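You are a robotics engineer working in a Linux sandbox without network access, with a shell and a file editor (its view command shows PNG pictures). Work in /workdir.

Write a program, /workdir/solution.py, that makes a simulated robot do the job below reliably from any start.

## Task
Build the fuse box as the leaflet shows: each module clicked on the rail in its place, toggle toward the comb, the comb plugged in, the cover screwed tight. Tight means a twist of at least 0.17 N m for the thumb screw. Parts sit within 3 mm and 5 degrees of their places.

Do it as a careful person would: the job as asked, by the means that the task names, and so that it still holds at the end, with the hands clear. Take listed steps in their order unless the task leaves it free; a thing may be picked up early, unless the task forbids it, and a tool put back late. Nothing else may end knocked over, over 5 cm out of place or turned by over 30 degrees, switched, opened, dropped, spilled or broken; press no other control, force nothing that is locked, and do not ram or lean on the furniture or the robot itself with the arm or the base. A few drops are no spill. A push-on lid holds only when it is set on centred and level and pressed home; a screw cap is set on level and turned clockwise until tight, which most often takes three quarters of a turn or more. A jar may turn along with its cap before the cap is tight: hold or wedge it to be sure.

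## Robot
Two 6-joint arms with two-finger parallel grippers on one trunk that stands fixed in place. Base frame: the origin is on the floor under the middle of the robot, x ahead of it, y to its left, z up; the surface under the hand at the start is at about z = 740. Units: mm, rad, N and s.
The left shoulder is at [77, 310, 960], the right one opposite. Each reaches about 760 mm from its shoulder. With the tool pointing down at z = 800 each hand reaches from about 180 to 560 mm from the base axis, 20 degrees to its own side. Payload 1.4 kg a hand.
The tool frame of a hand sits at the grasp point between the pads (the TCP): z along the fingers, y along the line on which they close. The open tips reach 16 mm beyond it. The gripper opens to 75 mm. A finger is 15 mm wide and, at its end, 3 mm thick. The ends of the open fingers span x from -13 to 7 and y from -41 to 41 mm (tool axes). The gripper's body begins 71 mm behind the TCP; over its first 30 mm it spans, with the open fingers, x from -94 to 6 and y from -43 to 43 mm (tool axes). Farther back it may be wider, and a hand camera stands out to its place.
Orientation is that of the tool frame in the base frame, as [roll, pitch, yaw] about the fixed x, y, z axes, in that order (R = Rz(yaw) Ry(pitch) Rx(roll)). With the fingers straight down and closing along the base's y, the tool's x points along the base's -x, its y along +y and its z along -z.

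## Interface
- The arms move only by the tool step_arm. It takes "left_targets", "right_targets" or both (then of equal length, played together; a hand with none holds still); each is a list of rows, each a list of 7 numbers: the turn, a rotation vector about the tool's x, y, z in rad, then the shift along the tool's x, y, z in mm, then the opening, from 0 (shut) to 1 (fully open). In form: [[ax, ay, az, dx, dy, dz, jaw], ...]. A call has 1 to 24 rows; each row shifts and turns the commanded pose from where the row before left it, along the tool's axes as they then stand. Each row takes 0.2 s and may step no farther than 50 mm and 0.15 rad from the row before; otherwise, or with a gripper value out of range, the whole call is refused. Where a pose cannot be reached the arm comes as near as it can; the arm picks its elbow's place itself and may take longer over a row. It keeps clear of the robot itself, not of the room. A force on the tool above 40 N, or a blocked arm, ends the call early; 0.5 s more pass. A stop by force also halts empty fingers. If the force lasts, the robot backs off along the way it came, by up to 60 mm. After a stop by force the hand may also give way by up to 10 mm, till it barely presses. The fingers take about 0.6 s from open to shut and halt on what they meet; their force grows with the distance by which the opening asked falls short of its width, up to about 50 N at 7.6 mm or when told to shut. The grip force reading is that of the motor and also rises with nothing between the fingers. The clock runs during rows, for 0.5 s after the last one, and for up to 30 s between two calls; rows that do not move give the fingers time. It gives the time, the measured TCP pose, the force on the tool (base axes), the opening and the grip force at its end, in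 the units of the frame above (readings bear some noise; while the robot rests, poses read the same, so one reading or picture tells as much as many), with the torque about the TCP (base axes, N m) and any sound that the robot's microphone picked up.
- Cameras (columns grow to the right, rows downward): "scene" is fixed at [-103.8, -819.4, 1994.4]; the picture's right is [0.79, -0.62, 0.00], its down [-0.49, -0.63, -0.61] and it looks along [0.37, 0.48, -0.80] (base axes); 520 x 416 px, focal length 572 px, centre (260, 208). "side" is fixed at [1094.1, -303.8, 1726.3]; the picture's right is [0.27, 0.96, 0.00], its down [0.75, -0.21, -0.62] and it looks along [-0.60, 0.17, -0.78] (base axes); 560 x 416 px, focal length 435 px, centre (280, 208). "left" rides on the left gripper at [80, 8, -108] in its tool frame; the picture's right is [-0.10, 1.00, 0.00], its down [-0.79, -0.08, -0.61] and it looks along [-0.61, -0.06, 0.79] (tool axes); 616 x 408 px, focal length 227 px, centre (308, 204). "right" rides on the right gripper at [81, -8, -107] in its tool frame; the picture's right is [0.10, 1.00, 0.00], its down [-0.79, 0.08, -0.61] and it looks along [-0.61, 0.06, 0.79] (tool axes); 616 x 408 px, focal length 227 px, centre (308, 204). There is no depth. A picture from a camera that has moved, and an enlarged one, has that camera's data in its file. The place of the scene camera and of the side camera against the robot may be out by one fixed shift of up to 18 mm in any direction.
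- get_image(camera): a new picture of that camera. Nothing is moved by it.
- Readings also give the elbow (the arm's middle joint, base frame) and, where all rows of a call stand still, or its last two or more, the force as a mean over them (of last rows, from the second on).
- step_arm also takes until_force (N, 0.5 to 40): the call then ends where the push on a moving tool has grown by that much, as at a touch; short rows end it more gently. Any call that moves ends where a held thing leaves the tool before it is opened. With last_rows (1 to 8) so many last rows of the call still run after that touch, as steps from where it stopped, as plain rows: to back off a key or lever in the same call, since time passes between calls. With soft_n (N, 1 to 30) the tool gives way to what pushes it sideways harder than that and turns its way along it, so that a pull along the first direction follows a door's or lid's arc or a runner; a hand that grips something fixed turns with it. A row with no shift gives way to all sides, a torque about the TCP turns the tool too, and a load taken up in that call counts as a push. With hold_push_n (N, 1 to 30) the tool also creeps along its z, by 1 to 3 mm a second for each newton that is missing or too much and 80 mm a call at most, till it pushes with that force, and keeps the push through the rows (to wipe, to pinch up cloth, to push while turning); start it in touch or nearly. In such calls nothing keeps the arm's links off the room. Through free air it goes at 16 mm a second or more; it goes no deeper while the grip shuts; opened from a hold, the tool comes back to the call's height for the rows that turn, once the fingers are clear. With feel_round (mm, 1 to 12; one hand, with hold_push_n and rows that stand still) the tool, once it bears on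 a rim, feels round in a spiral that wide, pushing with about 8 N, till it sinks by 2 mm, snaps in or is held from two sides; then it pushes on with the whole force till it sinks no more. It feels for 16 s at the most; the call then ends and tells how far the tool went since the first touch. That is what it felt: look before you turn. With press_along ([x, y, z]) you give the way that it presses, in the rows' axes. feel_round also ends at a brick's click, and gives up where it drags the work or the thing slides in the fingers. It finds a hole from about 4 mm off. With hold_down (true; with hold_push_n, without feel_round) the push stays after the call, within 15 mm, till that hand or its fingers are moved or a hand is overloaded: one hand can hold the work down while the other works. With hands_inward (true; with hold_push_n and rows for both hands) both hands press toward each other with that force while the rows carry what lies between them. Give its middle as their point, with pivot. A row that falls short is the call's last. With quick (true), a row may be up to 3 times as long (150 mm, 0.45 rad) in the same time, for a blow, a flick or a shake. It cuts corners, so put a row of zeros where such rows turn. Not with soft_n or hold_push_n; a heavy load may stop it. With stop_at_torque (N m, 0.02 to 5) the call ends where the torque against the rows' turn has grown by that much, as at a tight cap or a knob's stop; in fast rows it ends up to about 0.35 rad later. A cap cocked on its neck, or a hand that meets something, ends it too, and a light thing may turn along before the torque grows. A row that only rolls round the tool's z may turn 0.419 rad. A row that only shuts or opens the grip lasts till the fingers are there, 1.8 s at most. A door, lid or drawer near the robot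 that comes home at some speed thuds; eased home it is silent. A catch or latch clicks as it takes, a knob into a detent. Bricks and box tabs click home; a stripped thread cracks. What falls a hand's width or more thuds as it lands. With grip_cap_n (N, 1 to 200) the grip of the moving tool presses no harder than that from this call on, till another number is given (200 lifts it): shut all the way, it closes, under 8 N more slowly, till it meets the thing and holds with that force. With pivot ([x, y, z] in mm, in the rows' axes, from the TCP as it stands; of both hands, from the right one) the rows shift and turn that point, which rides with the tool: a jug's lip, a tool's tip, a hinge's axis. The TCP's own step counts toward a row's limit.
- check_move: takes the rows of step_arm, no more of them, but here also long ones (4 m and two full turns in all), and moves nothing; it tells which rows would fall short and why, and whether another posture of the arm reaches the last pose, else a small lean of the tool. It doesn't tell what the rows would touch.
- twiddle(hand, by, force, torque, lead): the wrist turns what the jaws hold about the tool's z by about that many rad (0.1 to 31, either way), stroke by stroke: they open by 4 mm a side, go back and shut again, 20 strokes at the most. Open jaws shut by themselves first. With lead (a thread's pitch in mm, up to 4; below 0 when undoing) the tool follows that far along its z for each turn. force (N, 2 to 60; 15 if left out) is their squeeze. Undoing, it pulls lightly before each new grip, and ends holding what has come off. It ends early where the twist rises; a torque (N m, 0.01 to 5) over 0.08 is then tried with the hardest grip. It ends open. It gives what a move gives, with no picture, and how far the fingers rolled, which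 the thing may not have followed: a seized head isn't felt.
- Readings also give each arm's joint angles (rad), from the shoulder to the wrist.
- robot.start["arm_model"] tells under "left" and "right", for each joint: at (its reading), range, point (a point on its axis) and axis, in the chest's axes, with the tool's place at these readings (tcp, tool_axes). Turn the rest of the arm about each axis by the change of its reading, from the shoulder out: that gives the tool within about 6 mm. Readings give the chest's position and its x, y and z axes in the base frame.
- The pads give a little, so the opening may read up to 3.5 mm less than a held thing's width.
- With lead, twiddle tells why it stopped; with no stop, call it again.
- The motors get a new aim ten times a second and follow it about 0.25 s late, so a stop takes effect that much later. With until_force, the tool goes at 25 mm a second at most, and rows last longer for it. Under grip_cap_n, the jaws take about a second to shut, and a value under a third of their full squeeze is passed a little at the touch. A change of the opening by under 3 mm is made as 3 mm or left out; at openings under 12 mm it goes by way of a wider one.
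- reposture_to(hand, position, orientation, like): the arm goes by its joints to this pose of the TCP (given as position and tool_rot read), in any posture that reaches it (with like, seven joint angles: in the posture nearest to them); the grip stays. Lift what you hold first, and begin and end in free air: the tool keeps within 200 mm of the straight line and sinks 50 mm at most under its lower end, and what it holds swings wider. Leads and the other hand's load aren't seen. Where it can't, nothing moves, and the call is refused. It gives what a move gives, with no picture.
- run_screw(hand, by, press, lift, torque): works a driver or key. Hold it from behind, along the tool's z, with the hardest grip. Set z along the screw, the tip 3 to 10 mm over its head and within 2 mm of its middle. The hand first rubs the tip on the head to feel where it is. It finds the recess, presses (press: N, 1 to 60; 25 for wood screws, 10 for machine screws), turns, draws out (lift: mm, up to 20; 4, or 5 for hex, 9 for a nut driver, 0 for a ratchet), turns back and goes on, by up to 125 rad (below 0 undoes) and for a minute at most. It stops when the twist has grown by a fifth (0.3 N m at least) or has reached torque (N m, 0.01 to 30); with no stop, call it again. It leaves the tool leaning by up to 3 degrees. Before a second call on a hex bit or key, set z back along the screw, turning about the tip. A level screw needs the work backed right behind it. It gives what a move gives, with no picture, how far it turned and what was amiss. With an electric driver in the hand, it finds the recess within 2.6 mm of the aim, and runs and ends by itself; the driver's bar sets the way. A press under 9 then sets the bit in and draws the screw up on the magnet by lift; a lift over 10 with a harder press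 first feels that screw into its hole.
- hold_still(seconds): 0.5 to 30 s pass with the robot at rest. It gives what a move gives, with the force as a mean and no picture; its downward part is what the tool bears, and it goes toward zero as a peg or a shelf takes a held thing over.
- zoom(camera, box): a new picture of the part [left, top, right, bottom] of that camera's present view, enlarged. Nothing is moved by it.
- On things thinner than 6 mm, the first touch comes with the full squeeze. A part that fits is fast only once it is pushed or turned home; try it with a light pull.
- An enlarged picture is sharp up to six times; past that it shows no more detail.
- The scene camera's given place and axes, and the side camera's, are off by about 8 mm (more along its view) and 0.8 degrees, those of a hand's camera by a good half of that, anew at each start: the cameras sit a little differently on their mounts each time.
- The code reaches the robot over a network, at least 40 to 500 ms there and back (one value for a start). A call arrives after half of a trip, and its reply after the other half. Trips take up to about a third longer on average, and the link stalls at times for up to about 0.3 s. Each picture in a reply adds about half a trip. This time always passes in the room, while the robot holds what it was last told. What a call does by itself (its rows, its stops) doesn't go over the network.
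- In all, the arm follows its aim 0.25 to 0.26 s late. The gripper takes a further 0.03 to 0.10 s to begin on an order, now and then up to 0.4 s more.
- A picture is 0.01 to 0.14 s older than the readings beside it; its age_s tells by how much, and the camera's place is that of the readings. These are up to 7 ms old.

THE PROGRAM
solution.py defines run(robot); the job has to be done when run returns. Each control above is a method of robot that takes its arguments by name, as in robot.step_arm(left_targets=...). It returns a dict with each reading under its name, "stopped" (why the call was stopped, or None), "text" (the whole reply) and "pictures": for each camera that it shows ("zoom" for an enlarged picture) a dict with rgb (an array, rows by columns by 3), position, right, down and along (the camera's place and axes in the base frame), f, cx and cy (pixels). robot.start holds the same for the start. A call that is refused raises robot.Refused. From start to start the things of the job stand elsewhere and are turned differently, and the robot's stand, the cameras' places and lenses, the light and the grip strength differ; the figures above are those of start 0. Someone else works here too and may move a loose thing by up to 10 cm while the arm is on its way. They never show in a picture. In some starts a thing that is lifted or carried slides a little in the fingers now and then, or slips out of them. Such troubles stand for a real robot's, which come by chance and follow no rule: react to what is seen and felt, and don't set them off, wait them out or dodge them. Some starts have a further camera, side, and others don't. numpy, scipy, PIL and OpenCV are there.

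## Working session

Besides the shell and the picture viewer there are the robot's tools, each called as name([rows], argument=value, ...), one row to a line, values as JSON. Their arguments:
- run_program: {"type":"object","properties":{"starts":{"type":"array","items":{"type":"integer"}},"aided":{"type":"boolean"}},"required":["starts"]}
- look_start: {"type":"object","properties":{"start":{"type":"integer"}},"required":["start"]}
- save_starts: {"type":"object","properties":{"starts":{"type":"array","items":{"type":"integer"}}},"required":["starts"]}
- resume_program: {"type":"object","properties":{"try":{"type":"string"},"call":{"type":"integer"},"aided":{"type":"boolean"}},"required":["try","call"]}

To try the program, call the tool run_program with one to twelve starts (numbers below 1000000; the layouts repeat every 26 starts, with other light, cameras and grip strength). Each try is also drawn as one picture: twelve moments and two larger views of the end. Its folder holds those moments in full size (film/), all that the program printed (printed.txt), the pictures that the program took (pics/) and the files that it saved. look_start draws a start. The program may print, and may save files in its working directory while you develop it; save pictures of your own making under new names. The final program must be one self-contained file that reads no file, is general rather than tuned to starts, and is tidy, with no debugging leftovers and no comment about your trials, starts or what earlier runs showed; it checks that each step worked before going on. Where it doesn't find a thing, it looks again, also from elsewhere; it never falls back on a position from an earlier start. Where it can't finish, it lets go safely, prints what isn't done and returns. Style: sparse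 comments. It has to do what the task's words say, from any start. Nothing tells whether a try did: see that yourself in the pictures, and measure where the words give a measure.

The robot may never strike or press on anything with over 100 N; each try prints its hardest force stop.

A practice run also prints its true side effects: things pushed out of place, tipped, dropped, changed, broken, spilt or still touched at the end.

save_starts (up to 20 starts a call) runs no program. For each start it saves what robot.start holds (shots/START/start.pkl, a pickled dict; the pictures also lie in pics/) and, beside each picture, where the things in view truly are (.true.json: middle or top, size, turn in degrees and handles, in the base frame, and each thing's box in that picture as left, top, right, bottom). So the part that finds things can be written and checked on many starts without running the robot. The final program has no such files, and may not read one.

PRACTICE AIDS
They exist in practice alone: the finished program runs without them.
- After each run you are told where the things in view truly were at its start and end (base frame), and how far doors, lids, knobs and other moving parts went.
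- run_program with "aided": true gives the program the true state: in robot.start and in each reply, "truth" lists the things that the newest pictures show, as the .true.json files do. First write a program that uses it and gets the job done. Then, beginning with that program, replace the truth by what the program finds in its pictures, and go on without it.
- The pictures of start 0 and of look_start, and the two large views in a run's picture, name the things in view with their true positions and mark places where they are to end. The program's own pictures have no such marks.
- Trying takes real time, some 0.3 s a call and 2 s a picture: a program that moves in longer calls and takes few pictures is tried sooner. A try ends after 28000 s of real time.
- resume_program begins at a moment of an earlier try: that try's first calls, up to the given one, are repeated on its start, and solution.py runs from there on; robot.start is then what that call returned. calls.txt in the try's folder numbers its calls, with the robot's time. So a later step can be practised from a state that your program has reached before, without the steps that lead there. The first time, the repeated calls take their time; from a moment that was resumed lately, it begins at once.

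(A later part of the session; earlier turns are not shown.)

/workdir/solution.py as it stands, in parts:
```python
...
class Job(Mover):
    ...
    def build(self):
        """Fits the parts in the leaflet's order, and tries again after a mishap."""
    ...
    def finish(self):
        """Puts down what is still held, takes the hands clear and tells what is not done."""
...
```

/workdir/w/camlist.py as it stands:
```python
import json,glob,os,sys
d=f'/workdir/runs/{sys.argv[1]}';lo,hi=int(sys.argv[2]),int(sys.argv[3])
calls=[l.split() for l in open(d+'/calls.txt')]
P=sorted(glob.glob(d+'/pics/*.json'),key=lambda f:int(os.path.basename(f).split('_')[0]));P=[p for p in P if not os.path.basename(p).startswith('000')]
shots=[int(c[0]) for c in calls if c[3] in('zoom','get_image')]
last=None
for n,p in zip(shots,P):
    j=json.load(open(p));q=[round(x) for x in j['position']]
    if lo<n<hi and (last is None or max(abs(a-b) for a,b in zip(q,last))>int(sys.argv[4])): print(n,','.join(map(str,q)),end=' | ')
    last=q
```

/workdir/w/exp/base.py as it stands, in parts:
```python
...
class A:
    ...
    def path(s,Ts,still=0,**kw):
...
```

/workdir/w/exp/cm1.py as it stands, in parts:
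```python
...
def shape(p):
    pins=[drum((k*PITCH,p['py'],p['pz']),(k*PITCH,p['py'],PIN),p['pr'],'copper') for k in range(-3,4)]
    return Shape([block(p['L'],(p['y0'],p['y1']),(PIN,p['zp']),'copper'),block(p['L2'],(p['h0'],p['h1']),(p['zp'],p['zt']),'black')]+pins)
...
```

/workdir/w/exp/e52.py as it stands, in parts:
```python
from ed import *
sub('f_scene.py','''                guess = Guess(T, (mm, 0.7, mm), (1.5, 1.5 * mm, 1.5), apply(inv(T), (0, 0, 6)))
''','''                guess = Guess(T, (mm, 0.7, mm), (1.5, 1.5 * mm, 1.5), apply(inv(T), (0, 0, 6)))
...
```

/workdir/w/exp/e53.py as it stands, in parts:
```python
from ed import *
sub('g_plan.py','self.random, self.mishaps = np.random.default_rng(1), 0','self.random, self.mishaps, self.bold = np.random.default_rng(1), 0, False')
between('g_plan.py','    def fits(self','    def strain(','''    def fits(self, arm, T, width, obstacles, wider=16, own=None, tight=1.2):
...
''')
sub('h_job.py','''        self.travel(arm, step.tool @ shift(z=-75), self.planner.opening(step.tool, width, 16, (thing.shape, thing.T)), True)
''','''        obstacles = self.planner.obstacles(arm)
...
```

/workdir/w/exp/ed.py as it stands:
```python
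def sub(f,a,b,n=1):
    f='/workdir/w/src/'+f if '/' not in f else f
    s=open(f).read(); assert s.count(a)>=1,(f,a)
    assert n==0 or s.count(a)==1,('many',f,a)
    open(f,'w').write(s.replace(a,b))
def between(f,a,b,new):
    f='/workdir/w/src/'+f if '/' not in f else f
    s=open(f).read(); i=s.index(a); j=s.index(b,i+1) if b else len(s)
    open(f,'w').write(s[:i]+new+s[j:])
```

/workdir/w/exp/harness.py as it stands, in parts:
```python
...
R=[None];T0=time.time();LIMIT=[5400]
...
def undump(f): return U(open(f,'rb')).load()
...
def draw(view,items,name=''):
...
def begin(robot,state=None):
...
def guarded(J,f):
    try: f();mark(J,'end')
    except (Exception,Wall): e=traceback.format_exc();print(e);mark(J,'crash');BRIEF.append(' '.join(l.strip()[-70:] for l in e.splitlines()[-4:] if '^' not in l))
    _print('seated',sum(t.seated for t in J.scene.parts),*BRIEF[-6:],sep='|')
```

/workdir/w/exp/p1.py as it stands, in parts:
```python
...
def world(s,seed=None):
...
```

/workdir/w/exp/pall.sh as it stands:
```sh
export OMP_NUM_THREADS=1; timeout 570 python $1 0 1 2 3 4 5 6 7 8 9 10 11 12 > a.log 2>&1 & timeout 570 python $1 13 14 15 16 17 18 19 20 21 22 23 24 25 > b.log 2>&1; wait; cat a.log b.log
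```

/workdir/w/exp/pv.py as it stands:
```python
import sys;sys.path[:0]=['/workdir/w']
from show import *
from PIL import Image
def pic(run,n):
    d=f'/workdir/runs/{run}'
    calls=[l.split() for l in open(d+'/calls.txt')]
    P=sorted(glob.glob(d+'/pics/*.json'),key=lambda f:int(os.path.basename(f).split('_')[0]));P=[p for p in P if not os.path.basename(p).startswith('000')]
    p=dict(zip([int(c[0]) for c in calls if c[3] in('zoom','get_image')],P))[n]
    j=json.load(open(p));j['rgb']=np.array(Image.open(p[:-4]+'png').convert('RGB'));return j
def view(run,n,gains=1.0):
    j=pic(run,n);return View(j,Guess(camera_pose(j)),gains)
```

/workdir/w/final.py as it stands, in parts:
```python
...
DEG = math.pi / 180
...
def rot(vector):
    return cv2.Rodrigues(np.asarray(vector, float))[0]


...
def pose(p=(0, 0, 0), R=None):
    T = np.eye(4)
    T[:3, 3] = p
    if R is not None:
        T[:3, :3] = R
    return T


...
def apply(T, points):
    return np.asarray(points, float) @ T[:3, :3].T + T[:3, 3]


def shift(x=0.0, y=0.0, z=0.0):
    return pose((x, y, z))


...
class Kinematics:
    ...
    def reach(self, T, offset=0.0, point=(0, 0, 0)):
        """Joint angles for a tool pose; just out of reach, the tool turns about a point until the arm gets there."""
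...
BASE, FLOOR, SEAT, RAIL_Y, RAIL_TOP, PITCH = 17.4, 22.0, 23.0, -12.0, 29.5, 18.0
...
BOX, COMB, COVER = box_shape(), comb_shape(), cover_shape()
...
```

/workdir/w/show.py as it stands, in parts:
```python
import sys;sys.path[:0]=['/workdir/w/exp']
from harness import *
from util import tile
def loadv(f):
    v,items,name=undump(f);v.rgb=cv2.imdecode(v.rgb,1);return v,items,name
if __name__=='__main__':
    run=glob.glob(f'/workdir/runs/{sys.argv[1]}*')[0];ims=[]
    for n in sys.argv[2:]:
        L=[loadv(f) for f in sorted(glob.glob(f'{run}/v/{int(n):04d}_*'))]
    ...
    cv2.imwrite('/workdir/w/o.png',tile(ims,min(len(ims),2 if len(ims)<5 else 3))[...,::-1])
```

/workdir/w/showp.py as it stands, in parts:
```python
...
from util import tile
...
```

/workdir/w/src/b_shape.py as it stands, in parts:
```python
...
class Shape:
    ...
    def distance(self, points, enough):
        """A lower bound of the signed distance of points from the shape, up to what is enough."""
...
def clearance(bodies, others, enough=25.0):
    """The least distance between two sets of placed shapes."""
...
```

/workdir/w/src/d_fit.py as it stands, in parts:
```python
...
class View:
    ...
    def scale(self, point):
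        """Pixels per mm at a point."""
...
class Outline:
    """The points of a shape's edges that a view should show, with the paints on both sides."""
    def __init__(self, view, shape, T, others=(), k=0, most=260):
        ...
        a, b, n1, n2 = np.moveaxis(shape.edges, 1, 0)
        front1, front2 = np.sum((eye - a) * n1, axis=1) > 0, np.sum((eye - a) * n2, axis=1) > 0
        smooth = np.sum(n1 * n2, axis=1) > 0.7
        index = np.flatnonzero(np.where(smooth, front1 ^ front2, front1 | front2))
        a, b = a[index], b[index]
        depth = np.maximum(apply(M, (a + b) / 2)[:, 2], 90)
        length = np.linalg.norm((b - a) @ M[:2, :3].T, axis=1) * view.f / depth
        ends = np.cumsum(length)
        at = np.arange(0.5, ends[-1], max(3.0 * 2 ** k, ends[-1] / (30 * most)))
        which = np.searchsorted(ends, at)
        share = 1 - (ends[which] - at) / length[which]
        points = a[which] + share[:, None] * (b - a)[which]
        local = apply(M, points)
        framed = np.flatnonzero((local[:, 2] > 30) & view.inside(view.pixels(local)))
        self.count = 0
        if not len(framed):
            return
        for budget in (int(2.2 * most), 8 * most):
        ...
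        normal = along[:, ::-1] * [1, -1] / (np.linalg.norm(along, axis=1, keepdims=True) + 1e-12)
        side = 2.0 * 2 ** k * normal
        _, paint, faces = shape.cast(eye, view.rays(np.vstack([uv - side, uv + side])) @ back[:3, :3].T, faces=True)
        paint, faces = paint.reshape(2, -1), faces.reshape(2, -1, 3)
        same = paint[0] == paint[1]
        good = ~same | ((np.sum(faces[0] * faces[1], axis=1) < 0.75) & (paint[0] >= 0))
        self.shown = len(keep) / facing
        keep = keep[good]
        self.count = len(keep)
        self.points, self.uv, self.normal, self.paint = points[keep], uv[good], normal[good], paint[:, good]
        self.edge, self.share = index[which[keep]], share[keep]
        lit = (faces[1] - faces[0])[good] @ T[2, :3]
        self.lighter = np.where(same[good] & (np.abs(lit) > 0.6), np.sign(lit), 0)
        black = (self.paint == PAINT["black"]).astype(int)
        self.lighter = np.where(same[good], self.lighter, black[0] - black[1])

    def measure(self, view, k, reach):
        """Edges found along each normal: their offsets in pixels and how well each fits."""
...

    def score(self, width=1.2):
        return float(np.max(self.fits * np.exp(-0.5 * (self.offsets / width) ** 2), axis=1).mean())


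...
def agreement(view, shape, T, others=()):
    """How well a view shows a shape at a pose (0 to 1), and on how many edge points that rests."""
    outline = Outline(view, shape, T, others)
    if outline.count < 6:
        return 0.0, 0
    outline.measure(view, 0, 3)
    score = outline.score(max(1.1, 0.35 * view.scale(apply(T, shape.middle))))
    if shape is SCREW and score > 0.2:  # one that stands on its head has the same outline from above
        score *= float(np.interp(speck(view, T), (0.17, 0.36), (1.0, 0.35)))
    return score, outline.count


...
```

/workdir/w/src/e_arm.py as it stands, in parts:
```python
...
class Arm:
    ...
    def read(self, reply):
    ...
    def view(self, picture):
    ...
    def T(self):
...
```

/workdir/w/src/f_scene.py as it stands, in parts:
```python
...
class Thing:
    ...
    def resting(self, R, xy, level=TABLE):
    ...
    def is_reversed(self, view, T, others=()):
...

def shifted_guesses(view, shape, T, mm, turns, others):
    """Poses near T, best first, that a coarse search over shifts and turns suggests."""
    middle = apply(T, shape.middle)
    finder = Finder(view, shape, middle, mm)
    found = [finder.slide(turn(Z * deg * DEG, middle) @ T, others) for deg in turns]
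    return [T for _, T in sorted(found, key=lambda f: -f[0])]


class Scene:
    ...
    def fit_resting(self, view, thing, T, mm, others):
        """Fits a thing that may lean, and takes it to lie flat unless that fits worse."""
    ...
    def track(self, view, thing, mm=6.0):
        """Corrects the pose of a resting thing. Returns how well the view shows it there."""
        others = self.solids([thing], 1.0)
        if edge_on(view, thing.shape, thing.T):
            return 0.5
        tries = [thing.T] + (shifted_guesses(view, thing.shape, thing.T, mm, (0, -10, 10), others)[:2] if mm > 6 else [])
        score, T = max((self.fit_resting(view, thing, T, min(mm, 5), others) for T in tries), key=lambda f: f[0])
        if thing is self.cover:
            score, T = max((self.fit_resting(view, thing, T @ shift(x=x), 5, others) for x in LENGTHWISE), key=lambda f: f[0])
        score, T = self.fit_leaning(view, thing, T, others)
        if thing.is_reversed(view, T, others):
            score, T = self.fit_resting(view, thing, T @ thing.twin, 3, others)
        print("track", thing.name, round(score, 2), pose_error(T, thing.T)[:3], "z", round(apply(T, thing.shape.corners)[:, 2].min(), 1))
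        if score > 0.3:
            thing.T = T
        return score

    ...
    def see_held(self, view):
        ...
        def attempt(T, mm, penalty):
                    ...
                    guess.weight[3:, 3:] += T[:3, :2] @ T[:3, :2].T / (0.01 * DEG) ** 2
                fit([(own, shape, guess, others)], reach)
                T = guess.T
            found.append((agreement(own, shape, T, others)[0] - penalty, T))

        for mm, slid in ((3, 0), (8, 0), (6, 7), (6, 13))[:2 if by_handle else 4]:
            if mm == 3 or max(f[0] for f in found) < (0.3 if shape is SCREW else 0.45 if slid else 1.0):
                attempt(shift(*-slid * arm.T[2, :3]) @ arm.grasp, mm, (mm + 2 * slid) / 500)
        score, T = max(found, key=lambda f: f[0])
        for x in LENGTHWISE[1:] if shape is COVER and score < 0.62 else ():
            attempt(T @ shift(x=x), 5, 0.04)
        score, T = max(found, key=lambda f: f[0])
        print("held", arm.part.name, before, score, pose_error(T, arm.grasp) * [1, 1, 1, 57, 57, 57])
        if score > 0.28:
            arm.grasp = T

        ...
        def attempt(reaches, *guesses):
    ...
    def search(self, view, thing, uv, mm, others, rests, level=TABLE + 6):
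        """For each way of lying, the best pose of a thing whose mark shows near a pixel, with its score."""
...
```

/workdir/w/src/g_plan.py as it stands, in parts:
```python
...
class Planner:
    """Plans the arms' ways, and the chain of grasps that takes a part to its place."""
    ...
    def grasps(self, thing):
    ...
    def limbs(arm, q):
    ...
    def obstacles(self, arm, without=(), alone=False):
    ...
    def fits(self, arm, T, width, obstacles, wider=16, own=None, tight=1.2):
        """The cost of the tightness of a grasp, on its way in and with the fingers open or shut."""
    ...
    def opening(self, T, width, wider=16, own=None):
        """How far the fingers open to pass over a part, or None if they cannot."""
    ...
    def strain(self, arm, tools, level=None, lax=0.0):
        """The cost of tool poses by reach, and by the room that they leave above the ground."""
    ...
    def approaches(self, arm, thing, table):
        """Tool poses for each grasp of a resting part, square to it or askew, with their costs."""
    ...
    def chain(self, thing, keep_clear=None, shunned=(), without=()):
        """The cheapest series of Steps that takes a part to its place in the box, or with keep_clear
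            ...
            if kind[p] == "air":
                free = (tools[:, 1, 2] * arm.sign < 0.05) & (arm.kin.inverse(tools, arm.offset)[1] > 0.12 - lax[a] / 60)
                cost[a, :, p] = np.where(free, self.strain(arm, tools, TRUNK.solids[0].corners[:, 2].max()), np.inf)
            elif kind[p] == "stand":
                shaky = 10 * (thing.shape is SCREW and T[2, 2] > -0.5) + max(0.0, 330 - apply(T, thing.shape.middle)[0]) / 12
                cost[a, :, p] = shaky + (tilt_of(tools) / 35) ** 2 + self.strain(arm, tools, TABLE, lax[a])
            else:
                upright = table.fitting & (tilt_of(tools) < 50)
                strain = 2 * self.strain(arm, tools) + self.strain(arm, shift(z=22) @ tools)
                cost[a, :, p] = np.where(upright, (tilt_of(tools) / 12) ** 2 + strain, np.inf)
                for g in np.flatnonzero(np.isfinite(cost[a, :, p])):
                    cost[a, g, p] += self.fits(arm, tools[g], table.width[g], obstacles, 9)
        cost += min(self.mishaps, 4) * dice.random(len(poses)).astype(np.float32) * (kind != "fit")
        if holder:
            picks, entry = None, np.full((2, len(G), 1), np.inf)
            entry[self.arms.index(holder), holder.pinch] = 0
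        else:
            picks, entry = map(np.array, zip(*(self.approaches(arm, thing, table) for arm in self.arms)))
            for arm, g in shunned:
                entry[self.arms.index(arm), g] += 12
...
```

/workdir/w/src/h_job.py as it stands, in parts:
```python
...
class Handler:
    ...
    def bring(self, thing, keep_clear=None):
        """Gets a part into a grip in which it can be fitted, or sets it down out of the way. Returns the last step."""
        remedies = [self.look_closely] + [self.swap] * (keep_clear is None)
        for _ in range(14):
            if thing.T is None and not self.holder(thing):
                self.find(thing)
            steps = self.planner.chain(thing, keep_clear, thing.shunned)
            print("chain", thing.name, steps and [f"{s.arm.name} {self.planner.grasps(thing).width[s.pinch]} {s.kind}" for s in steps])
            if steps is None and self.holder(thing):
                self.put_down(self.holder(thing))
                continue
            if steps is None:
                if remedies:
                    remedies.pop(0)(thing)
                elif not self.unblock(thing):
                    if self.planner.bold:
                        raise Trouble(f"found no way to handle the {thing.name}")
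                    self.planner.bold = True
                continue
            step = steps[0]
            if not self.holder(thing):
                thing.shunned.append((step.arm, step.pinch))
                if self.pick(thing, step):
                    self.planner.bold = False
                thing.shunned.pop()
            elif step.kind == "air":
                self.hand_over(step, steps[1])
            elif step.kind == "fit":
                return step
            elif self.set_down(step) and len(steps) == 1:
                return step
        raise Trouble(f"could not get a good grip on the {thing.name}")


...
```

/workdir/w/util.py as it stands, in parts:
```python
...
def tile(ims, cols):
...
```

```bash
cd /workdir/w/exp; cat > p7.py <<'E'
from p1 import *
np.set_printoptions(precision=1,suppress=True)
S=world(14);P=Planner(S);S.box.T=pose([345,10,740],rot(Z*-90*DEG))
for t in S.parts: t.T=None
th=S.comb;P.bold=True
th.T=th.resting(rot(Z*90*DEG)@th.rests[0],(215,-240))
tb=P.grasps(th);obs=P.obstacles(S.arms[0],[th],alone=True)
for arm in S.arms:
    tools,cost=P.approaches(arm,th,tb);cost=cost+tb.cost[:,None];print(arm.name,np.isfinite(cost).sum(axis=0).reshape(-1,5).sum(axis=1))
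    for li in range(8,13):
        g=np.argmin(cost[:,5*li]);T=tools[g,5*li]
        if np.isfinite(cost[g,5*li]):
            L=P.limbs(arm,arm.kin.reach(T,arm.offset));print(li,round(cost[g,5*li],1),tb.width[g],T[:3,3],T[:3,2],[round(float(clearance([l],obs,30)),1) for l in L],P.opening(T,tb.width[g],16,(th.shape,th.T)),P.fits(arm,T,tb.width[g],obs,own=(th.shape,th.T)))
E
python3 p7.py; cd ..; python3 camlist.py 049_start47 700 1500 15 | tr '|' '\n' | tail -22 | tr '\n' '|'; tail -12 ../runs/049_start47/printed.txt
```

```text
left [186 164 202 236 204 216 142 109 176 150 130  87  68]
8 8.1 12.0 [ 210.2 -236.3  763.5] [-0.1 -0.5 -0.9] [-17.9, 28.1, 17.1] None inf
9 14.5 12.0 [ 211.3 -236.3  763.3] [-0.2 -0.5 -0.8] [-10.1, 30.0, 26.3] None inf
10 21.8 12.0 [ 213.  -235.3  764.6] [-0.3 -0.5 -0.8] [-1.1, 30.0, 30.0] None inf
11 29.3 4.2 [ 203.6 -204.   766.1] [ 0. -0. -1.] [-49.4, -2.6, -9.3] None inf
12 30.3 4.2 [ 202.  -204.   765.8] [ 0.2 -0.  -1. ] [-47.9, -14.3, -13.7] None inf
right [635 579 421 224 134  47  21  11 673 657 638 400 180]
8 7.3 12.0 [ 210.3 -241.5  764.1] [-0.1 -0.  -1. ] [-16.3, 23.8, 30.0] None inf
9 13.8 12.0 [ 211.5 -241.5  763.9] [-0.2 -0.  -1. ] [-6.9, 30.0, 30.0] None inf
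10 20.9 12.0 [ 212.6 -241.5  763.5] [-0.4 -0.  -0.9] [2.9, 30.0, 30.0] None inf
11 28.1 12.0 [ 214.7 -241.5  764.8] [-0.5 -0.  -0.9] [14.0, 30.0, 30.0] None inf
12 31.0 4.2 [ 204.7 -240.   767.8] [ 0.2 -0.  -1. ] [-31.8, 4.3, 24.2] None inf
 1116 129,-562,1078 | 1123 238,-595,1067 | 1131 55,-650,1072 | 1144 223,132,1118 | 1149 546,-579,842 | 1151 494,-552,911 | 1158 588,-494,956 | 1166 506,-665,977 | 1175 226,167,1108 | 1182 269,233,1173 | 1189 361,418,1123 | 1197 367,336,1127 | 1205 221,-166,1106 | 1212 260,-234,1171 | 1219 360,-418,1117 | 1227 368,-334,1134 | 1240 224,133,1118 | 1245 128,-277,1012 | 1247 99,-289,1090 | 1254 121,-174,1083 | 1262 202,-349,1079 | Trying again: found no way to handle the comb.
Trying again: found no way to handle the comb.
Trying again: found no way to handle the comb.
Trying again: found no way to handle the comb.
Trying again: found no way to handle the comb.
Trying again: found no way to handle the comb.
Trying again: found no way to handle the comb.
Trying again: found no way to handle the comb.
Not done: comb, cover, thumb screw, thumb screw.
```

```bash
cd /workdir/w; cat ../runs/049_start49/printed.txt | tail; python3 camlist.py 049_start49 880 1150 15; cat exp/combs.py | head -40
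```

```text
Trying again: the comb would not go into its place.
Trying again: the comb would not go into its place.
Trying again: the comb would not go into its place.
Trying again: the comb could not be lined up with its place.
The fuse box is built.
1032 217,-99,1115 | 1038 303,94,987 | 1045 306,107,958 | import sys,glob,re
for d in [x for p in sys.argv[1:] for x in sorted(glob.glob(f'/workdir/runs/{p}_start*'),key=lambda s:int(s.split('start')[-1]))]:
    L=open(d+'/log.txt').read().splitlines();out=[];on=False
    for l in L:
        m=re.search(r"chain comb \['(\w)\w+ 6.6 fit'\]",l)
        if m: on=True;out=[m[1]]
        if not on or ']' not in l: continue
        v=re.findall(r'\[([-\d. ]+)\]',l[l.index(']')+1:])
        f=lambda s,n=3:','.join(s.split()[:n])
        if ' dip' in l: out.append('D'+f(v[1]))
        if 'feed' in l: out.append(v[0].split()[2])
        if 'press' in l: out.append('p'+v[0].split()[2])
        if 'stuck' in l: out.append('S'+f(v[0],4))
        if 'inspect comb' in l: print(d[14:],*out,'=>',l.split()[3],f(v[0]));on=False
```

```bash
cd /workdir/w; python3 camlist.py 049_start49 560 880 15
```

```text
561 428,538,1006 | 563 430,531,955 | 570 431,536,994 | 574 343,86,1059 | 583 348,82,1032 | 592 349,86,969 | 621 347,85,988 | 625 543,443,1003 | 627 543,440,952 | 637 543,439,993 | 640 342,74,1053 | 646 349,65,1022 | 655 350,70,965 | 685 347,73,988 | 689 427,491,1009 | 691 428,486,954 | 701 429,490,996 | 705 342,59,1054 | 713 348,51,1028 | 734 348,54,970 | 741 349,54,954 | 758 346,55,993 | 765 316,-176,920 | 771 322,-160,922 | 773 319,-172,883 | 783 318,-178,914 | 786 329,-84,1053 | 790 305,166,1111 | 791 329,-84,1053 | 793 332,144,1082 | 794 329,-84,1053 | 809 347,128,1068 | 815 301,99,986 | 822 304,108,960 | 
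```

```bash
cd /workdir/w; python3 showp.py 049_start49 783-826
```

```text
(no output)
```

View /workdir/w/o.png

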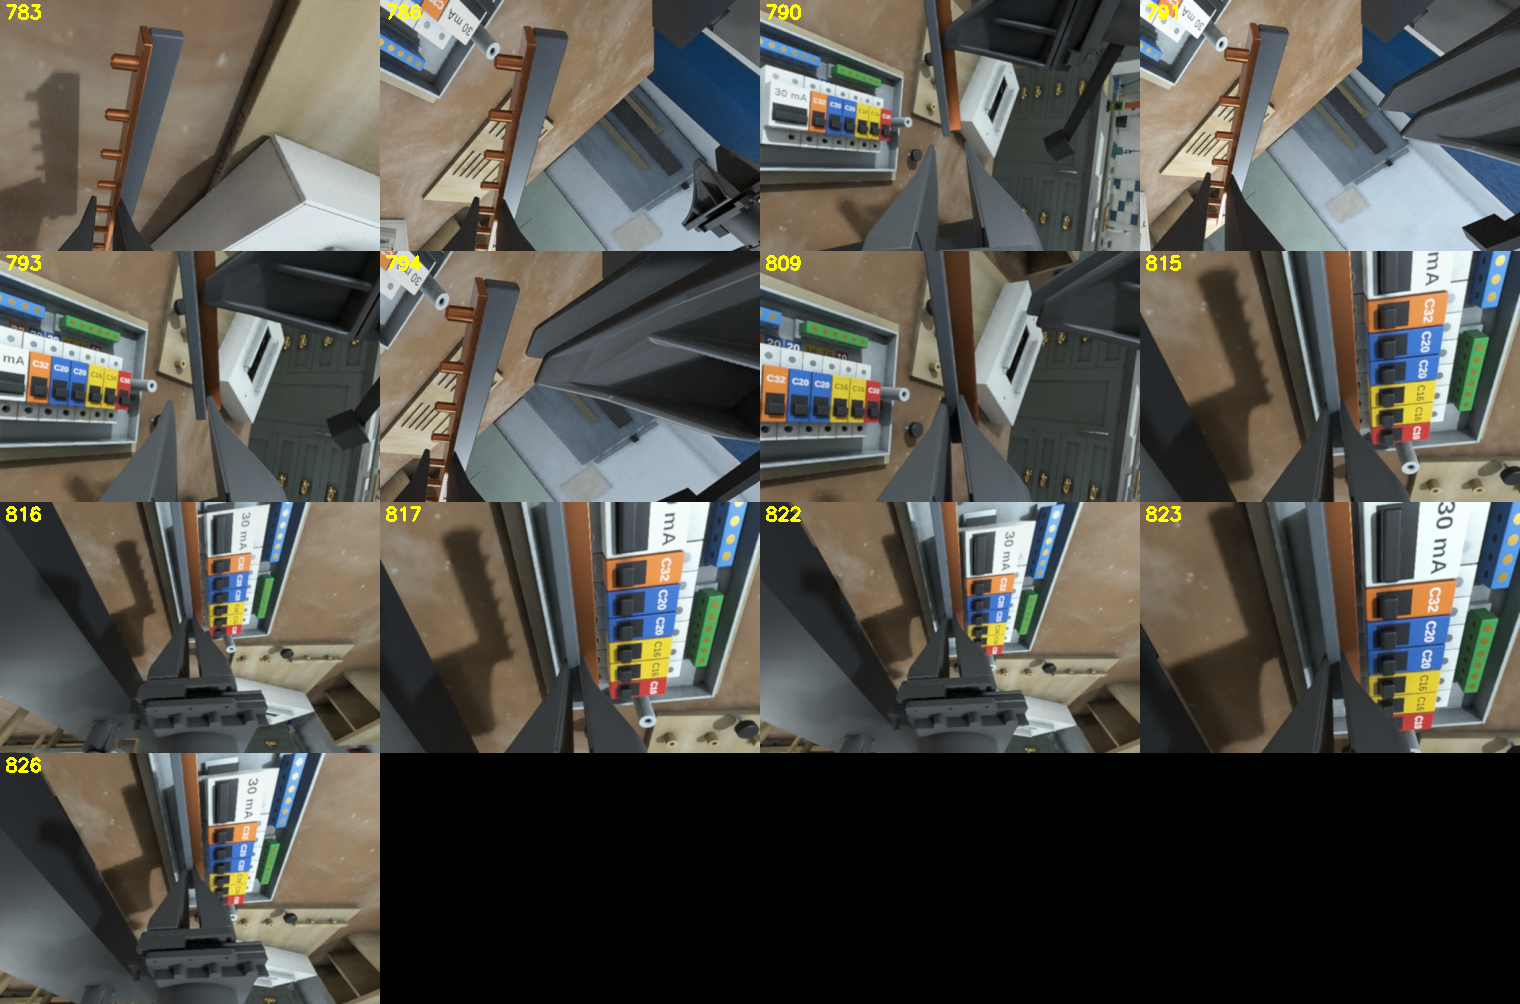

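```bash
cd /workdir/runs; python3 - <<'E'
import glob,re,numpy as np
rows=[]
for f in sorted(glob.glob('04[2-8]*/log.txt')):
    L=open(f).read().splitlines();name='';prev=-99
    for i,l in enumerate(L):
        m=re.search(r'chain (.*?) \[',l)
        if m: name=m[1]
        if ' offered' in l:
            v=re.findall(r'\[([-\d. ]+)\]',l[l.index(']')+1:]);first=' offered' not in L[i-1]
            if first: rows.append((np.linalg.norm(np.array(v[0].split()[:3],float)),f[:11],name,l.split()[0],l.split()[2:6],v[0].split()[:3],L[i+1].split()[2:6]))
rows.sort(reverse=True);print(len(rows),np.percentile([r[0] for r in rows],[25,50,75,90]))
for r in rows[:14]: print(*r)
print('low')
for r in sorted(rows,key=lambda r:sum(map(float,r[4])))[:10]: print(*r)
E
```

```text
116 [3.26534021 4.37207011 6.25065118 7.69886139]
10.526632889960588 042_start1/ thumb screw [1207] ['0.48', '0.51', '[-3.4', '-8.1'] ['-3.4', '-8.1', '-5.8'] ['0.51', '0.49', '[-1.8', '-0.4']
9.077995373429093 042_start2/ comb [891] ['0.56', '0.28', '[', '3.4'] ['3.4', '1.4', '-8.3'] ['0.59', '0.36', '[-0.4', '0.2']
8.940917178902845 042_start2/ comb [927] ['0.41', '0.38', '[', '3.2'] ['3.2', '2.7', '-7.9'] ['0.37', '0.29', '[-0.2', '-0.3']
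8.757853618324527 047_start30 comb [1652] ['0.47', '0.63', '0.31', '0.37'] ['-1.1', '-1.8', '8.5'] ['0.45', '0.51', '0.35', '0.31']
8.649277426467485 043_start12 comb [1000] ['0.25', '0.1', '[-8.4', '-1.9'] ['-8.4', '-1.9', '-0.8'] ['0.28', '0.07', '[-0.2', '-1.4']
8.474668135095321 042_start2/ comb [958] ['0.33', '0.34', '[', '1.7'] ['1.7', '1.3', '-8.2'] ['0.56', '0.37', '[', '1.4']
8.363013810822029 047_start31 blue bar [159] ['0.51', '0.48', '0.47', '0.6'] ['-3.7', '6.', '4.5'] ['0.53', '0.57', '0.42', '0.54']
8.006872048434394 047_start30 comb [1687] ['0.51', '0.64', '0.28', '0.39'] ['-1.1', '-0.7', '7.9'] ['0.47', '0.55', '0.33', '0.31']
7.983733462484829 042_start2/ comb [1067] ['0.3', '0.4', '[', '1.7'] ['1.7', '0.1', '-7.8'] ['0.34', '0.42', '[-0.7', '0.5']
7.903163923391695 047_start33 thumb screw [1062] ['0.5', '0.58', '0.47', '0.64'] ['5.5', '-5.5', '-1.4'] ['0.48', '0.61', '0.5', '0.5']
7.864477096412704 042_start2/ comb [854] ['0.45', '0.37', '[', '4.5'] ['4.5', '0.8', '-6.4'] ['0.42', '0.42', '[-0.7', '0.5']
7.749193506423749 042_start2/ comb [997] ['0.27', '0.33', '[', '1.5'] ['1.5', '-0.2', '-7.6'] ['0.39', '0.43', '[', '0.1']
7.648529270389177 044_start24 comb [774] ['0.52', '0.36', '0.3', '0.48'] ['0.5', '0.7', '7.6'] ['0.6', '0.35', '0.27', '0.45']
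7.603946343840152 047_start30 comb [1742] ['0.65', '0.63', '0.29', '0.35'] ['-0.9', '-1.5', '7.4'] ['0.43', '0.54', '0.29', '0.31']
lowTraceback (most recent call last):
  File "<stdin>", line 14, in <module>
  File "<stdin>", line 14, in <lambda>
ValueError: could not convert string to float: '[-3.4'
```

```bash
cd /workdir/w/exp; cat > h1.py <<'E'
from pv import *
builtins.snap=lambda *a:None
run='049_start49'
for n in (765,771,773,783,786,790,791,793,794,809,815):
    j=pic(run,n);print(n,round(j['f']),round(j['cx']),round(j['cy']),np.round(j['position']),np.round(j['along'],2).tolist(),np.round(j['down'],2).tolist())
E
python3 h1.py; sed -n 760,812p /workdir/runs/049_start49/calls.txt | cut -c1-150 | head -8; cd ..; python3 showp.py 049_start49 765 771 773 783
```

```text
765 458 228 412 [ 316. -176.  920.] [-0.12, -0.78, -0.62] [-0.11, -0.61, 0.78]
771 492 223 442 [ 322. -160.  922.] [-0.11, -0.77, -0.63] [-0.12, -0.62, 0.78]
773 488 191 439 [ 319. -172.  883.] [-0.12, -0.77, -0.63] [-0.12, -0.62, 0.78]
783 415 162 374 [ 318. -178.  914.] [-0.1, -0.77, -0.63] [-0.14, -0.61, 0.78]
786 417 167 375 [ 329.  -84. 1053.] [0.5, 0.83, -0.26] [0.61, -0.11, 0.79]
790 375 308 271 [ 305.  166. 1111.] [-0.02, -0.79, -0.61] [-0.99, -0.09, 0.14]
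791 365 120 329 [ 329.  -84. 1053.] [0.5, 0.83, -0.26] [0.61, -0.11, 0.79]
793 417 309 284 [ 332.  144. 1082.] [-0.03, -0.77, -0.63] [-0.98, -0.1, 0.18]
794 420 87 378 [ 329.  -84. 1053.] [0.5, 0.83, -0.26] [0.61, -0.11, 0.79]
809 426 313 280 [ 347.  128. 1068.] [-0.04, -0.78, -0.62] [-0.98, -0.08, 0.16]
815 416 316 288 [301.  99. 986.] [-0.02, -0.6, -0.8] [-0.01, -0.8, 0.6]
760 996.6 s step_arm
761 1000.0 s step_arm
762 1005.4 s step_arm
763 1006.2 s step_arm
764 1006.9 s reposture_to
765 1007.0 s zoom
766 1009.7 s step_arm
767 1010.5 s reposture_to
```

View /workdir/w/o.png

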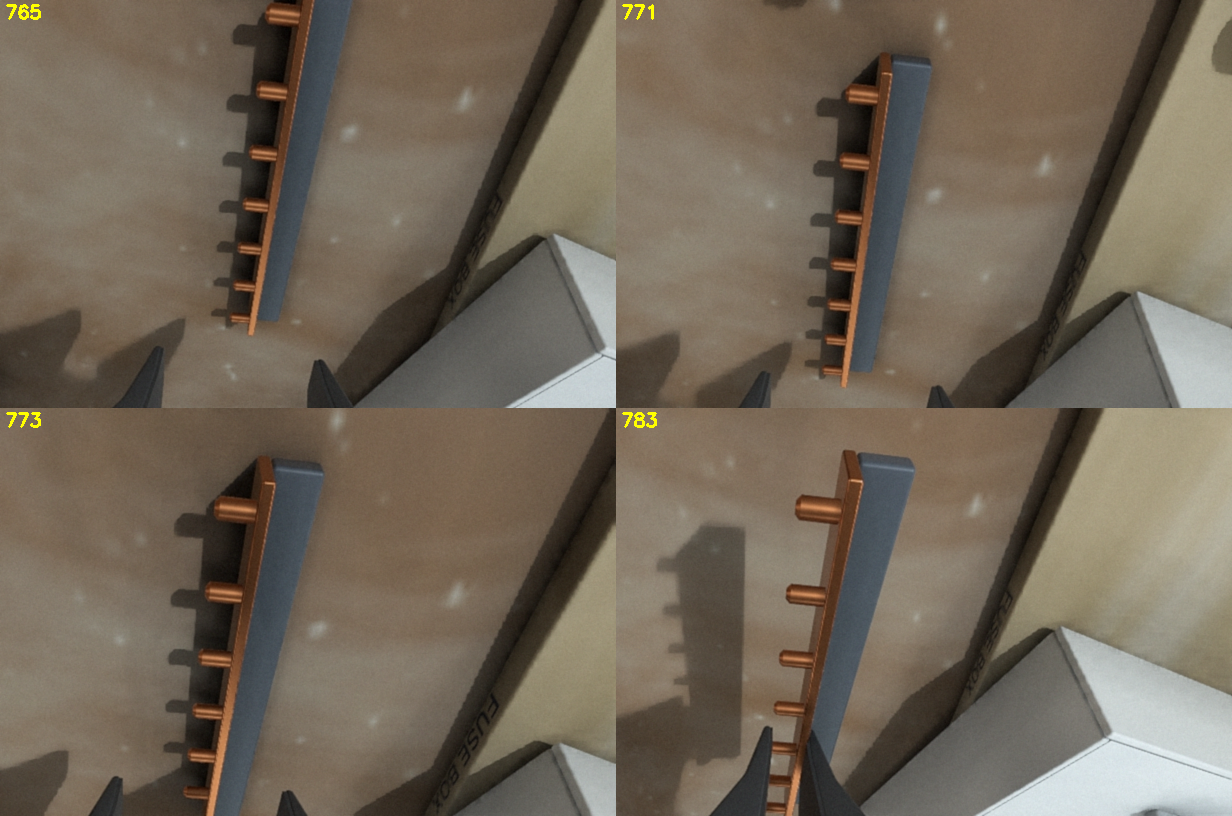

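```bash
cd /workdir/w; cat > /tmp/e.py <<'E'
import sys;sys.path[:0]=['/workdir/w/exp']
from ed import *
sub('d_fit.py','''        at = np.arange(0.5, ends[-1], max(3.0 * 2 ** k, ends[-1] / (30 * most)))
''','''        spacing = max(3.0 * 2 ** k, ends[-1] / (30 * most))
        at = np.arange(0.5, ends[-1], spacing)
''')
sub('d_fit.py','''        self.count = len(keep)
''','''        self.count = len(keep)
        self.length = self.count * spacing * max(1.0, len(framed) / budget)
''')
sub('f_scene.py','''def shifted_guesses(''','''def pins_off(view, T, others):
    """The comb looks much the same a few pins along. Returns the shift that accounts for the most of its edges."""
    def evidence(x):
        score, count = agreement(view, COMB, T @ shift(x=x), others)
        return count and (score - 0.15) * Outline(view, COMB, T @ shift(x=x), others).length
    found = {x: evidence(x) for x in PITCH * np.arange(-3, 4)}
    best = max(found, key=found.get)
    return best if found[best] > 1.06 * found[0] + 10 else 0


def shifted_guesses(''')
E
python3 /tmp/e.py; cd exp; cat > h2.py <<'E'
from pv import *
out=[];ims=[]
for f in sorted(glob.glob('/workdir/runs/04[4-8]*/v/*track_comb.pkl')+glob.glob('/workdir/runs/04[4-8]*/v/*held.pkl')):
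    try: v,items,name=undump(f)
    except Exception as e: continue
    if not items or items[0][0] is not COMB: continue
    v.rgb=cv2.imdecode(v.rgb,1);_,T,o=items[0]
    s=agreement(v,COMB,T,o)[0]
    if s<.25: continue
    x=pins_off(v,T,o);back=[pins_off(v,T@shift(x=k),o)+k for k in (-36,-18,18,36)]
    out.append((name,x,back,f[14:],s))
    if x and len(ims)<12: ims.append(cv2.resize(draw(v,[(COMB,T,o)],f'{x} {f[14:25]} {f[-16:]}'),(460,305)))
for name in ('track comb','held'):
    a=[o for o in out if o[0]==name];print(name,len(a),'moved',sum(o[1]!=0 for o in a),'recovered',np.mean([np.array(o[2])==o[1] for o in a],axis=0).round(2).tolist())
if ims: cv2.imwrite('/workdir/w/o.png',tile(ims,4)[...,::-1])
E
time python3 h2.py
```

```text
track comb 162 moved 4 recovered [0.96, 0.96, 0.96, 0.96]
held 250 moved 12 recovered [0.83, 0.92, 0.94, 0.93]
real	1m20.937s
user	1m17.909s
sys	0m1.733s
```

View /workdir/w/o.png

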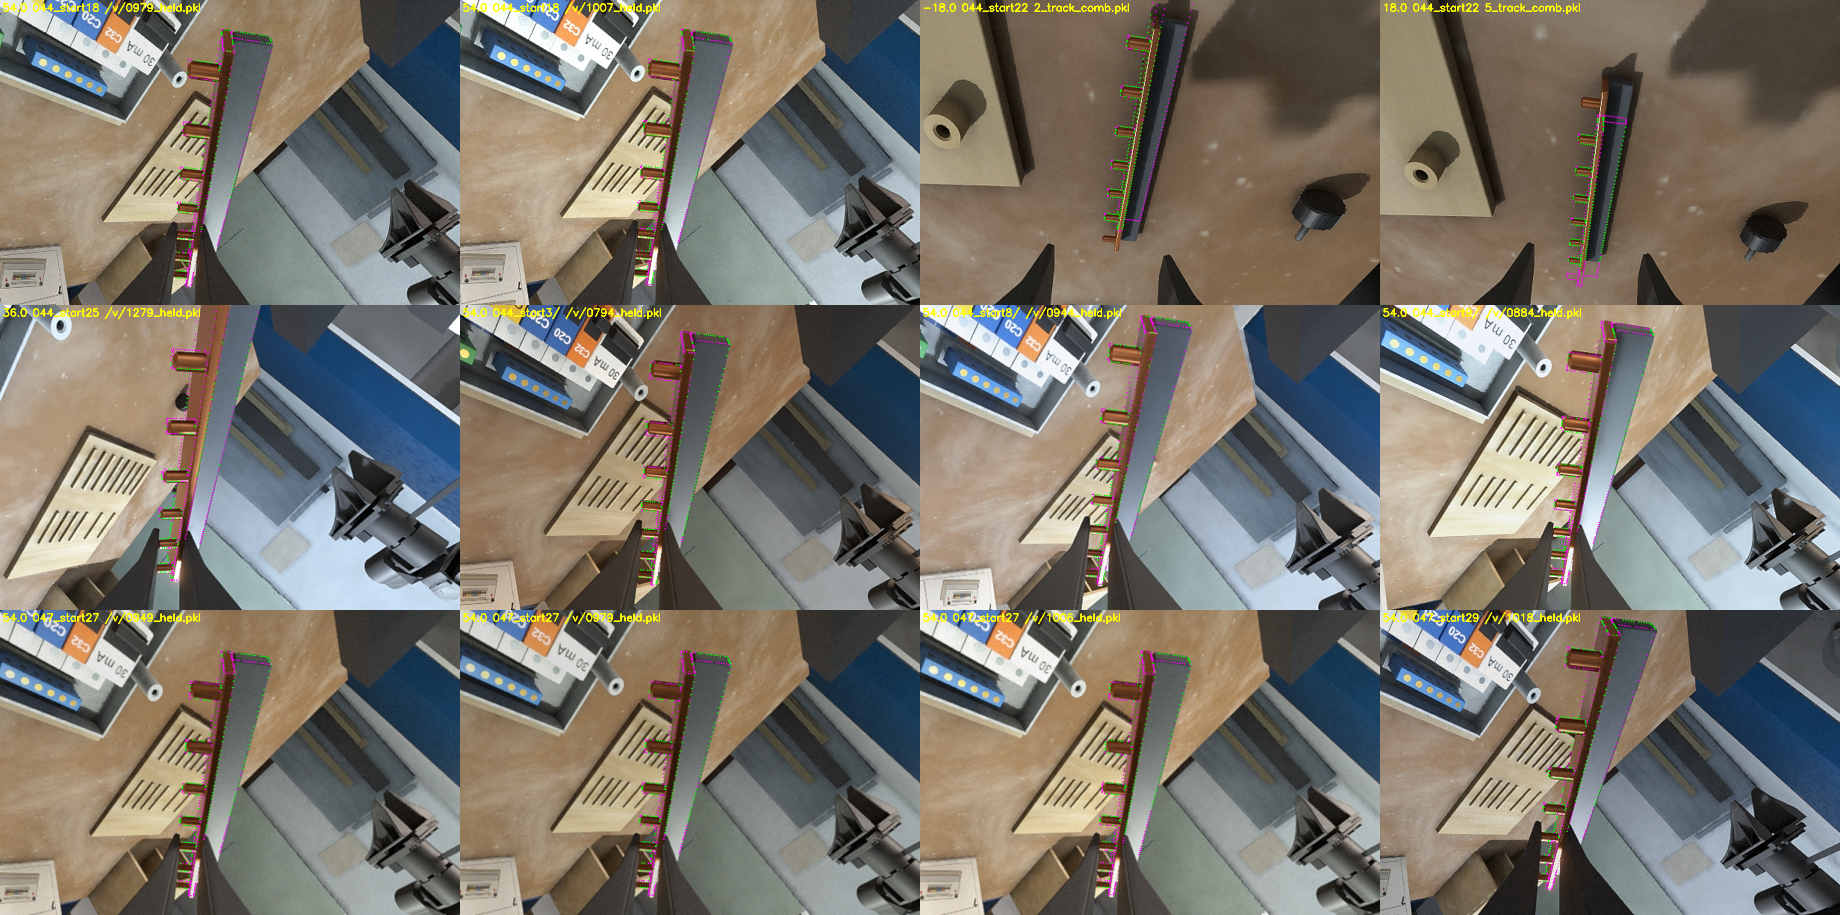

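```bash
cd /workdir/w; cat > /tmp/e.py <<'E'
import sys;sys.path[:0]=['/workdir/w/exp']
from ed import *
sub('d_fit.py','''        self.length = self.count * spacing * max(1.0, len(framed) / budget)
''','''        self.mm = (np.linalg.norm(b - a, axis=1) / (length + 1e-9))[which[keep]] * spacing * max(1.0, len(framed) / budget)
''')
sub('d_fit.py','''    def score(self, width=1.2):
        return float(np.max(self.fits * np.exp(-0.5 * (self.offsets / width) ** 2), axis=1).mean())
''','''    def scores(self, view, point):
        """How well each point lies on an edge of the picture, given a point at the shape's distance."""
        self.measure(view, 0, 3)
        return np.max(self.fits * np.exp(-0.5 * (self.offsets / max(1.1, 0.35 * view.scale(point))) ** 2), axis=1)
''')
sub('d_fit.py','''    outline.measure(view, 0, 3)
    score = outline.score(max(1.1, 0.35 * view.scale(apply(T, shape.middle))))
''','''    score = float(outline.scores(view, apply(T, shape.middle)).mean())
''')
between('f_scene.py','    def evidence(x):','    found = {x','''    def evidence(x):
        outline = Outline(view, COMB, T @ shift(x=x), others, most=600)
        return outline.count and (outline.scores(view, T[:3, 3]) - 0.15) @ outline.mm

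''')
sub('f_scene.py','1.06 * found[0] + 10','1.05 * found[0] + 5')
E
python3 /tmp/e.py; grep -n "\.score(" src/*.py; cd exp; python3 h2.py
```

```text
track comb 162 moved 4 recovered [0.98, 0.97, 0.96, 0.99]
held 250 moved 0 recovered [1.0, 1.0, 0.99, 1.0]
```

View /workdir/w/o.png

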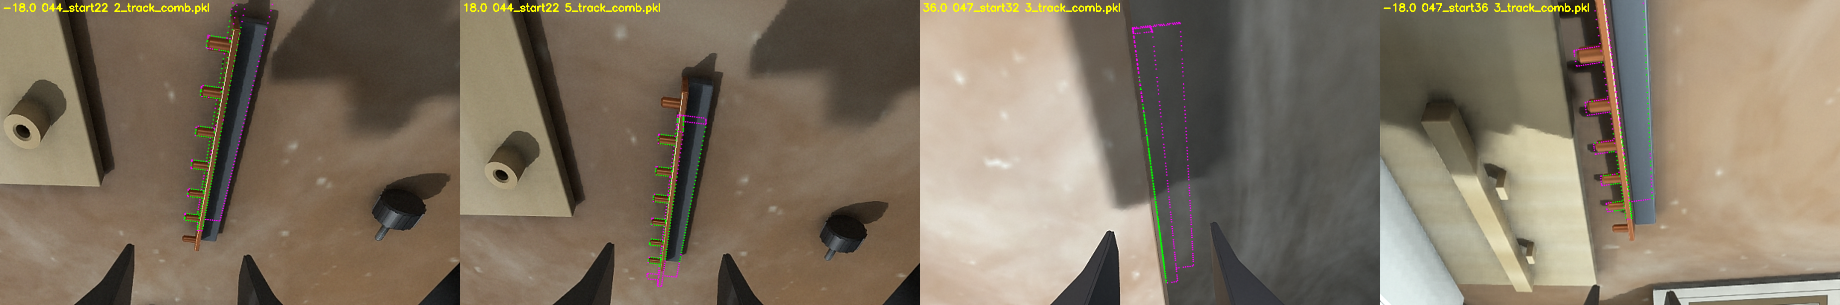

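```bash
cd /workdir/w; cat > /tmp/e.py <<'E'
import sys;sys.path[:0]=['/workdir/w/exp']
from ed import *
sub('f_scene.py','''        if thing.is_reversed(view, T, others):
            score, T = self.fit_resting(view, thing, T @ thing.twin, 3, others)
''','''        if thing is self.comb and (x := pins_off(view, T, others)):
            score, T = self.fit_resting(view, thing, T @ shift(x=x), 3, others)
        if thing.is_reversed(view, T, others):
            score, T = self.fit_resting(view, thing, T @ thing.twin, 3, others)
''')
sub('f_scene.py','''        score, T = max(found, key=lambda f: f[0])
        print("held"''','''        score, T = max(found, key=lambda f: f[0])
        if shape is COMB and (x := pins_off(own, T, others)):
            attempt(T @ shift(x=x), 8, 0)
            score, T = found[-1]
        print("held"''')
sub('g_plan.py','''                strain = 2 * self.strain(arm, tools) + self.strain(arm, shift(z=22) @ tools)
''','''                strain = 2 * self.strain(arm, tools, lax=lax[a] / 2) + self.strain(arm, shift(z=22) @ tools, lax=lax[a])
''')
sub('g_plan.py','''self.fits(arm, tools[g], table.width[g], obstacles, 9)''','''self.fits(arm, tools[g], table.width[g], obstacles, 9, tight=1.2 - lax[a, g] / 4)''')
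sub('h_job.py','''        remedies = [self.look_closely] + [self.swap] * (keep_clear is None)
''','''        remedies, picks = [self.look_closely] + [self.swap] * (keep_clear is None), []
''')
sub('h_job.py','''self.planner.chain(thing, keep_clear, thing.shunned)
            print''','''self.planner.chain(thing, keep_clear, thing.shunned + picks)
            print''')
sub('h_job.py','''                    self.planner.bold = False
                thing.shunned.pop()
''','''                    self.planner.bold = False
                    picks += [(step.arm, step.pinch)] * (step.kind == "fit")
                thing.shunned.pop()
''')
E
python3 /tmp/e.py; cd exp; bash pall.sh p1.py
```

```text
0 comomb[Rw12t15>a45 Lw7t55>f0]3s thurew[Rw24t0>f0]5s thurew[Rw24t0>f0]4s 22
1 covver[Rw6t15>s15 Rw6t0>f0] thurew[Rw24t15>f15]4s thurew[Rw24t0>f0]4s 14
2 comomb[Rw12t0>s0 Rw12t15>a45 Lw7t55>f0] thurew[Rw24t15>f15]4s thurew[Rw24t0>f0]4s 15
3 earule[NONE] covver[Rw6t15>s15 Rw6t0>f0] thurew[Rw24t15>f15]3s thurew[Rw24t0>f0]4s 14
4 thurew[Rw24t15>f15]4s thurew[Rw24t0>f0]4s 14
5 blubar[Lw28t45k12>a41 Rw12t79>s45 Lw12t0>f0] thurew[Rw24t15>f15]4s thurew[Rw24t0>f0]4s 14
6 thurew[Rw24t0>f0]4s thurew[Rw24t0>f0]4s 15
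7 comomb[Rw7t21>a58 Lw12t41>a41 Rw7t55>f0] thurew[Rw24t15>f15]4s thurew[Rw24t0>f0]4s 15
8 comomb[Rw12t0>s0 Rw12t15>a45 Lw7t55>f0] covver[Rw6t30>s30 Rw6t0>f0] thurew[Lw24t0>f0]4s thurew[Rw24t41>f15]4s 15
9 grebar[Lw28t45k12>s45 Lw28t15>a41 Rw12t55>f0] covver[Rw6t30>s30 Rw6t0>f0] thurew[Rw24t0>f0]4s thurew[Rw24t42k3>f30]4s 14
10 thurew[Rw24t15>f15]4s thurew[Rw24t0>f0]5s 15
11 thurew[Lw24t15>f15]4s thurew[Rw24t0>f0]4s 14
12 comomb[Rw7t15>a58 Lw12t41>a41 Rw7t55>f0] thurew[Rw24t21>f15]4s thurew[Rw24t0>f0]4s 15
{608, 160, 360, 524, 276, 568}
13 comomb[Lw12t27k3>a41 Rw7t55>f0]3s covver[Rw6t30>s30 Rw6t0>f0] thurew[Rw4t48k16>a85 Lw24t90>f0]5s thurew[Rw24t0>f0]4s 22
14 covver[Rw6t0>s0 Rw6t0>f0] thurew[Rw24t15>f15]4s thurew[Rw24t0>f0]4s 14
15 blubar[NONE] comomb[Rw12t0>s0 Rw12t15>a45 Lw7t55>f0] covver[Rw6t15>s15 Rw6t0>f0] thurew[Rw24t0>f0]4s thurew[Rw24t0>f0]4s 14
16 comomb[Rw7t21k1>a58 Lw12t41>a41 Rw7t55>f0] thurew[Rw24t15>f15]3s thurew[Rw24t0>f0]4s 15
17 thurew[Rw24t15>f15]4s thurew[Rw24t15>a75 Lw24t90>f0]4s 14
18 comomb[Rw12t0>s0 Rw12t15>a45 Lw7t55>f0] thurew[Rw24t30>f30]3s thurew[Rw24t0>f0]4s 14
19 thurew[Rw24t36k1>f30]4s thurew[Rw24t30>f30]4s 15
20 comomb[Rw29t2>a49 Lw12t90>a67 Rw7t45>f0] thurew[Rw24t15>f15]4s thurew[Rw24t0>f0]4s 14
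21 thurew[Rw24t15>f15]4s thurew[Rw24t0>f0]5s 15
22 covver[Rw6t30>s30 Rw6t0>f0] thurew[Rw24t0>f0]4s thurew[Rw24t0>f0]4s 14
23 blubar[Lw28t34k12>a41 Rw12t56>s30 Lw12t0>f0] thurew[Rw24t15>f15]4s thurew[Rw24t0>f0]5s 15
24 thurew[Rw24t15>f15]4s thurew[Rw24t0>f0]4s 15
25 thurew[Rw24t15>f15]4s thurew[Rw4t0>a38 Lw24t55>f0]4s 14
{608, 160, 360, 524, 276, 568}
```

```bash
cd /workdir; cat > w/stub.py <<'E'
import sys;sys.path[:0]=['/workdir/w/exp']
from harness import *
def run(robot): begin(robot);J=Job(R[0]);guarded(J,lambda:(J.build(),J.finish()))
E
cp w/stub.py solution.py; df -h /workdir | tail -1; du -sh runs
```

```text
/dev/vda        252G   21G   61G  26% /
20G	runs
```

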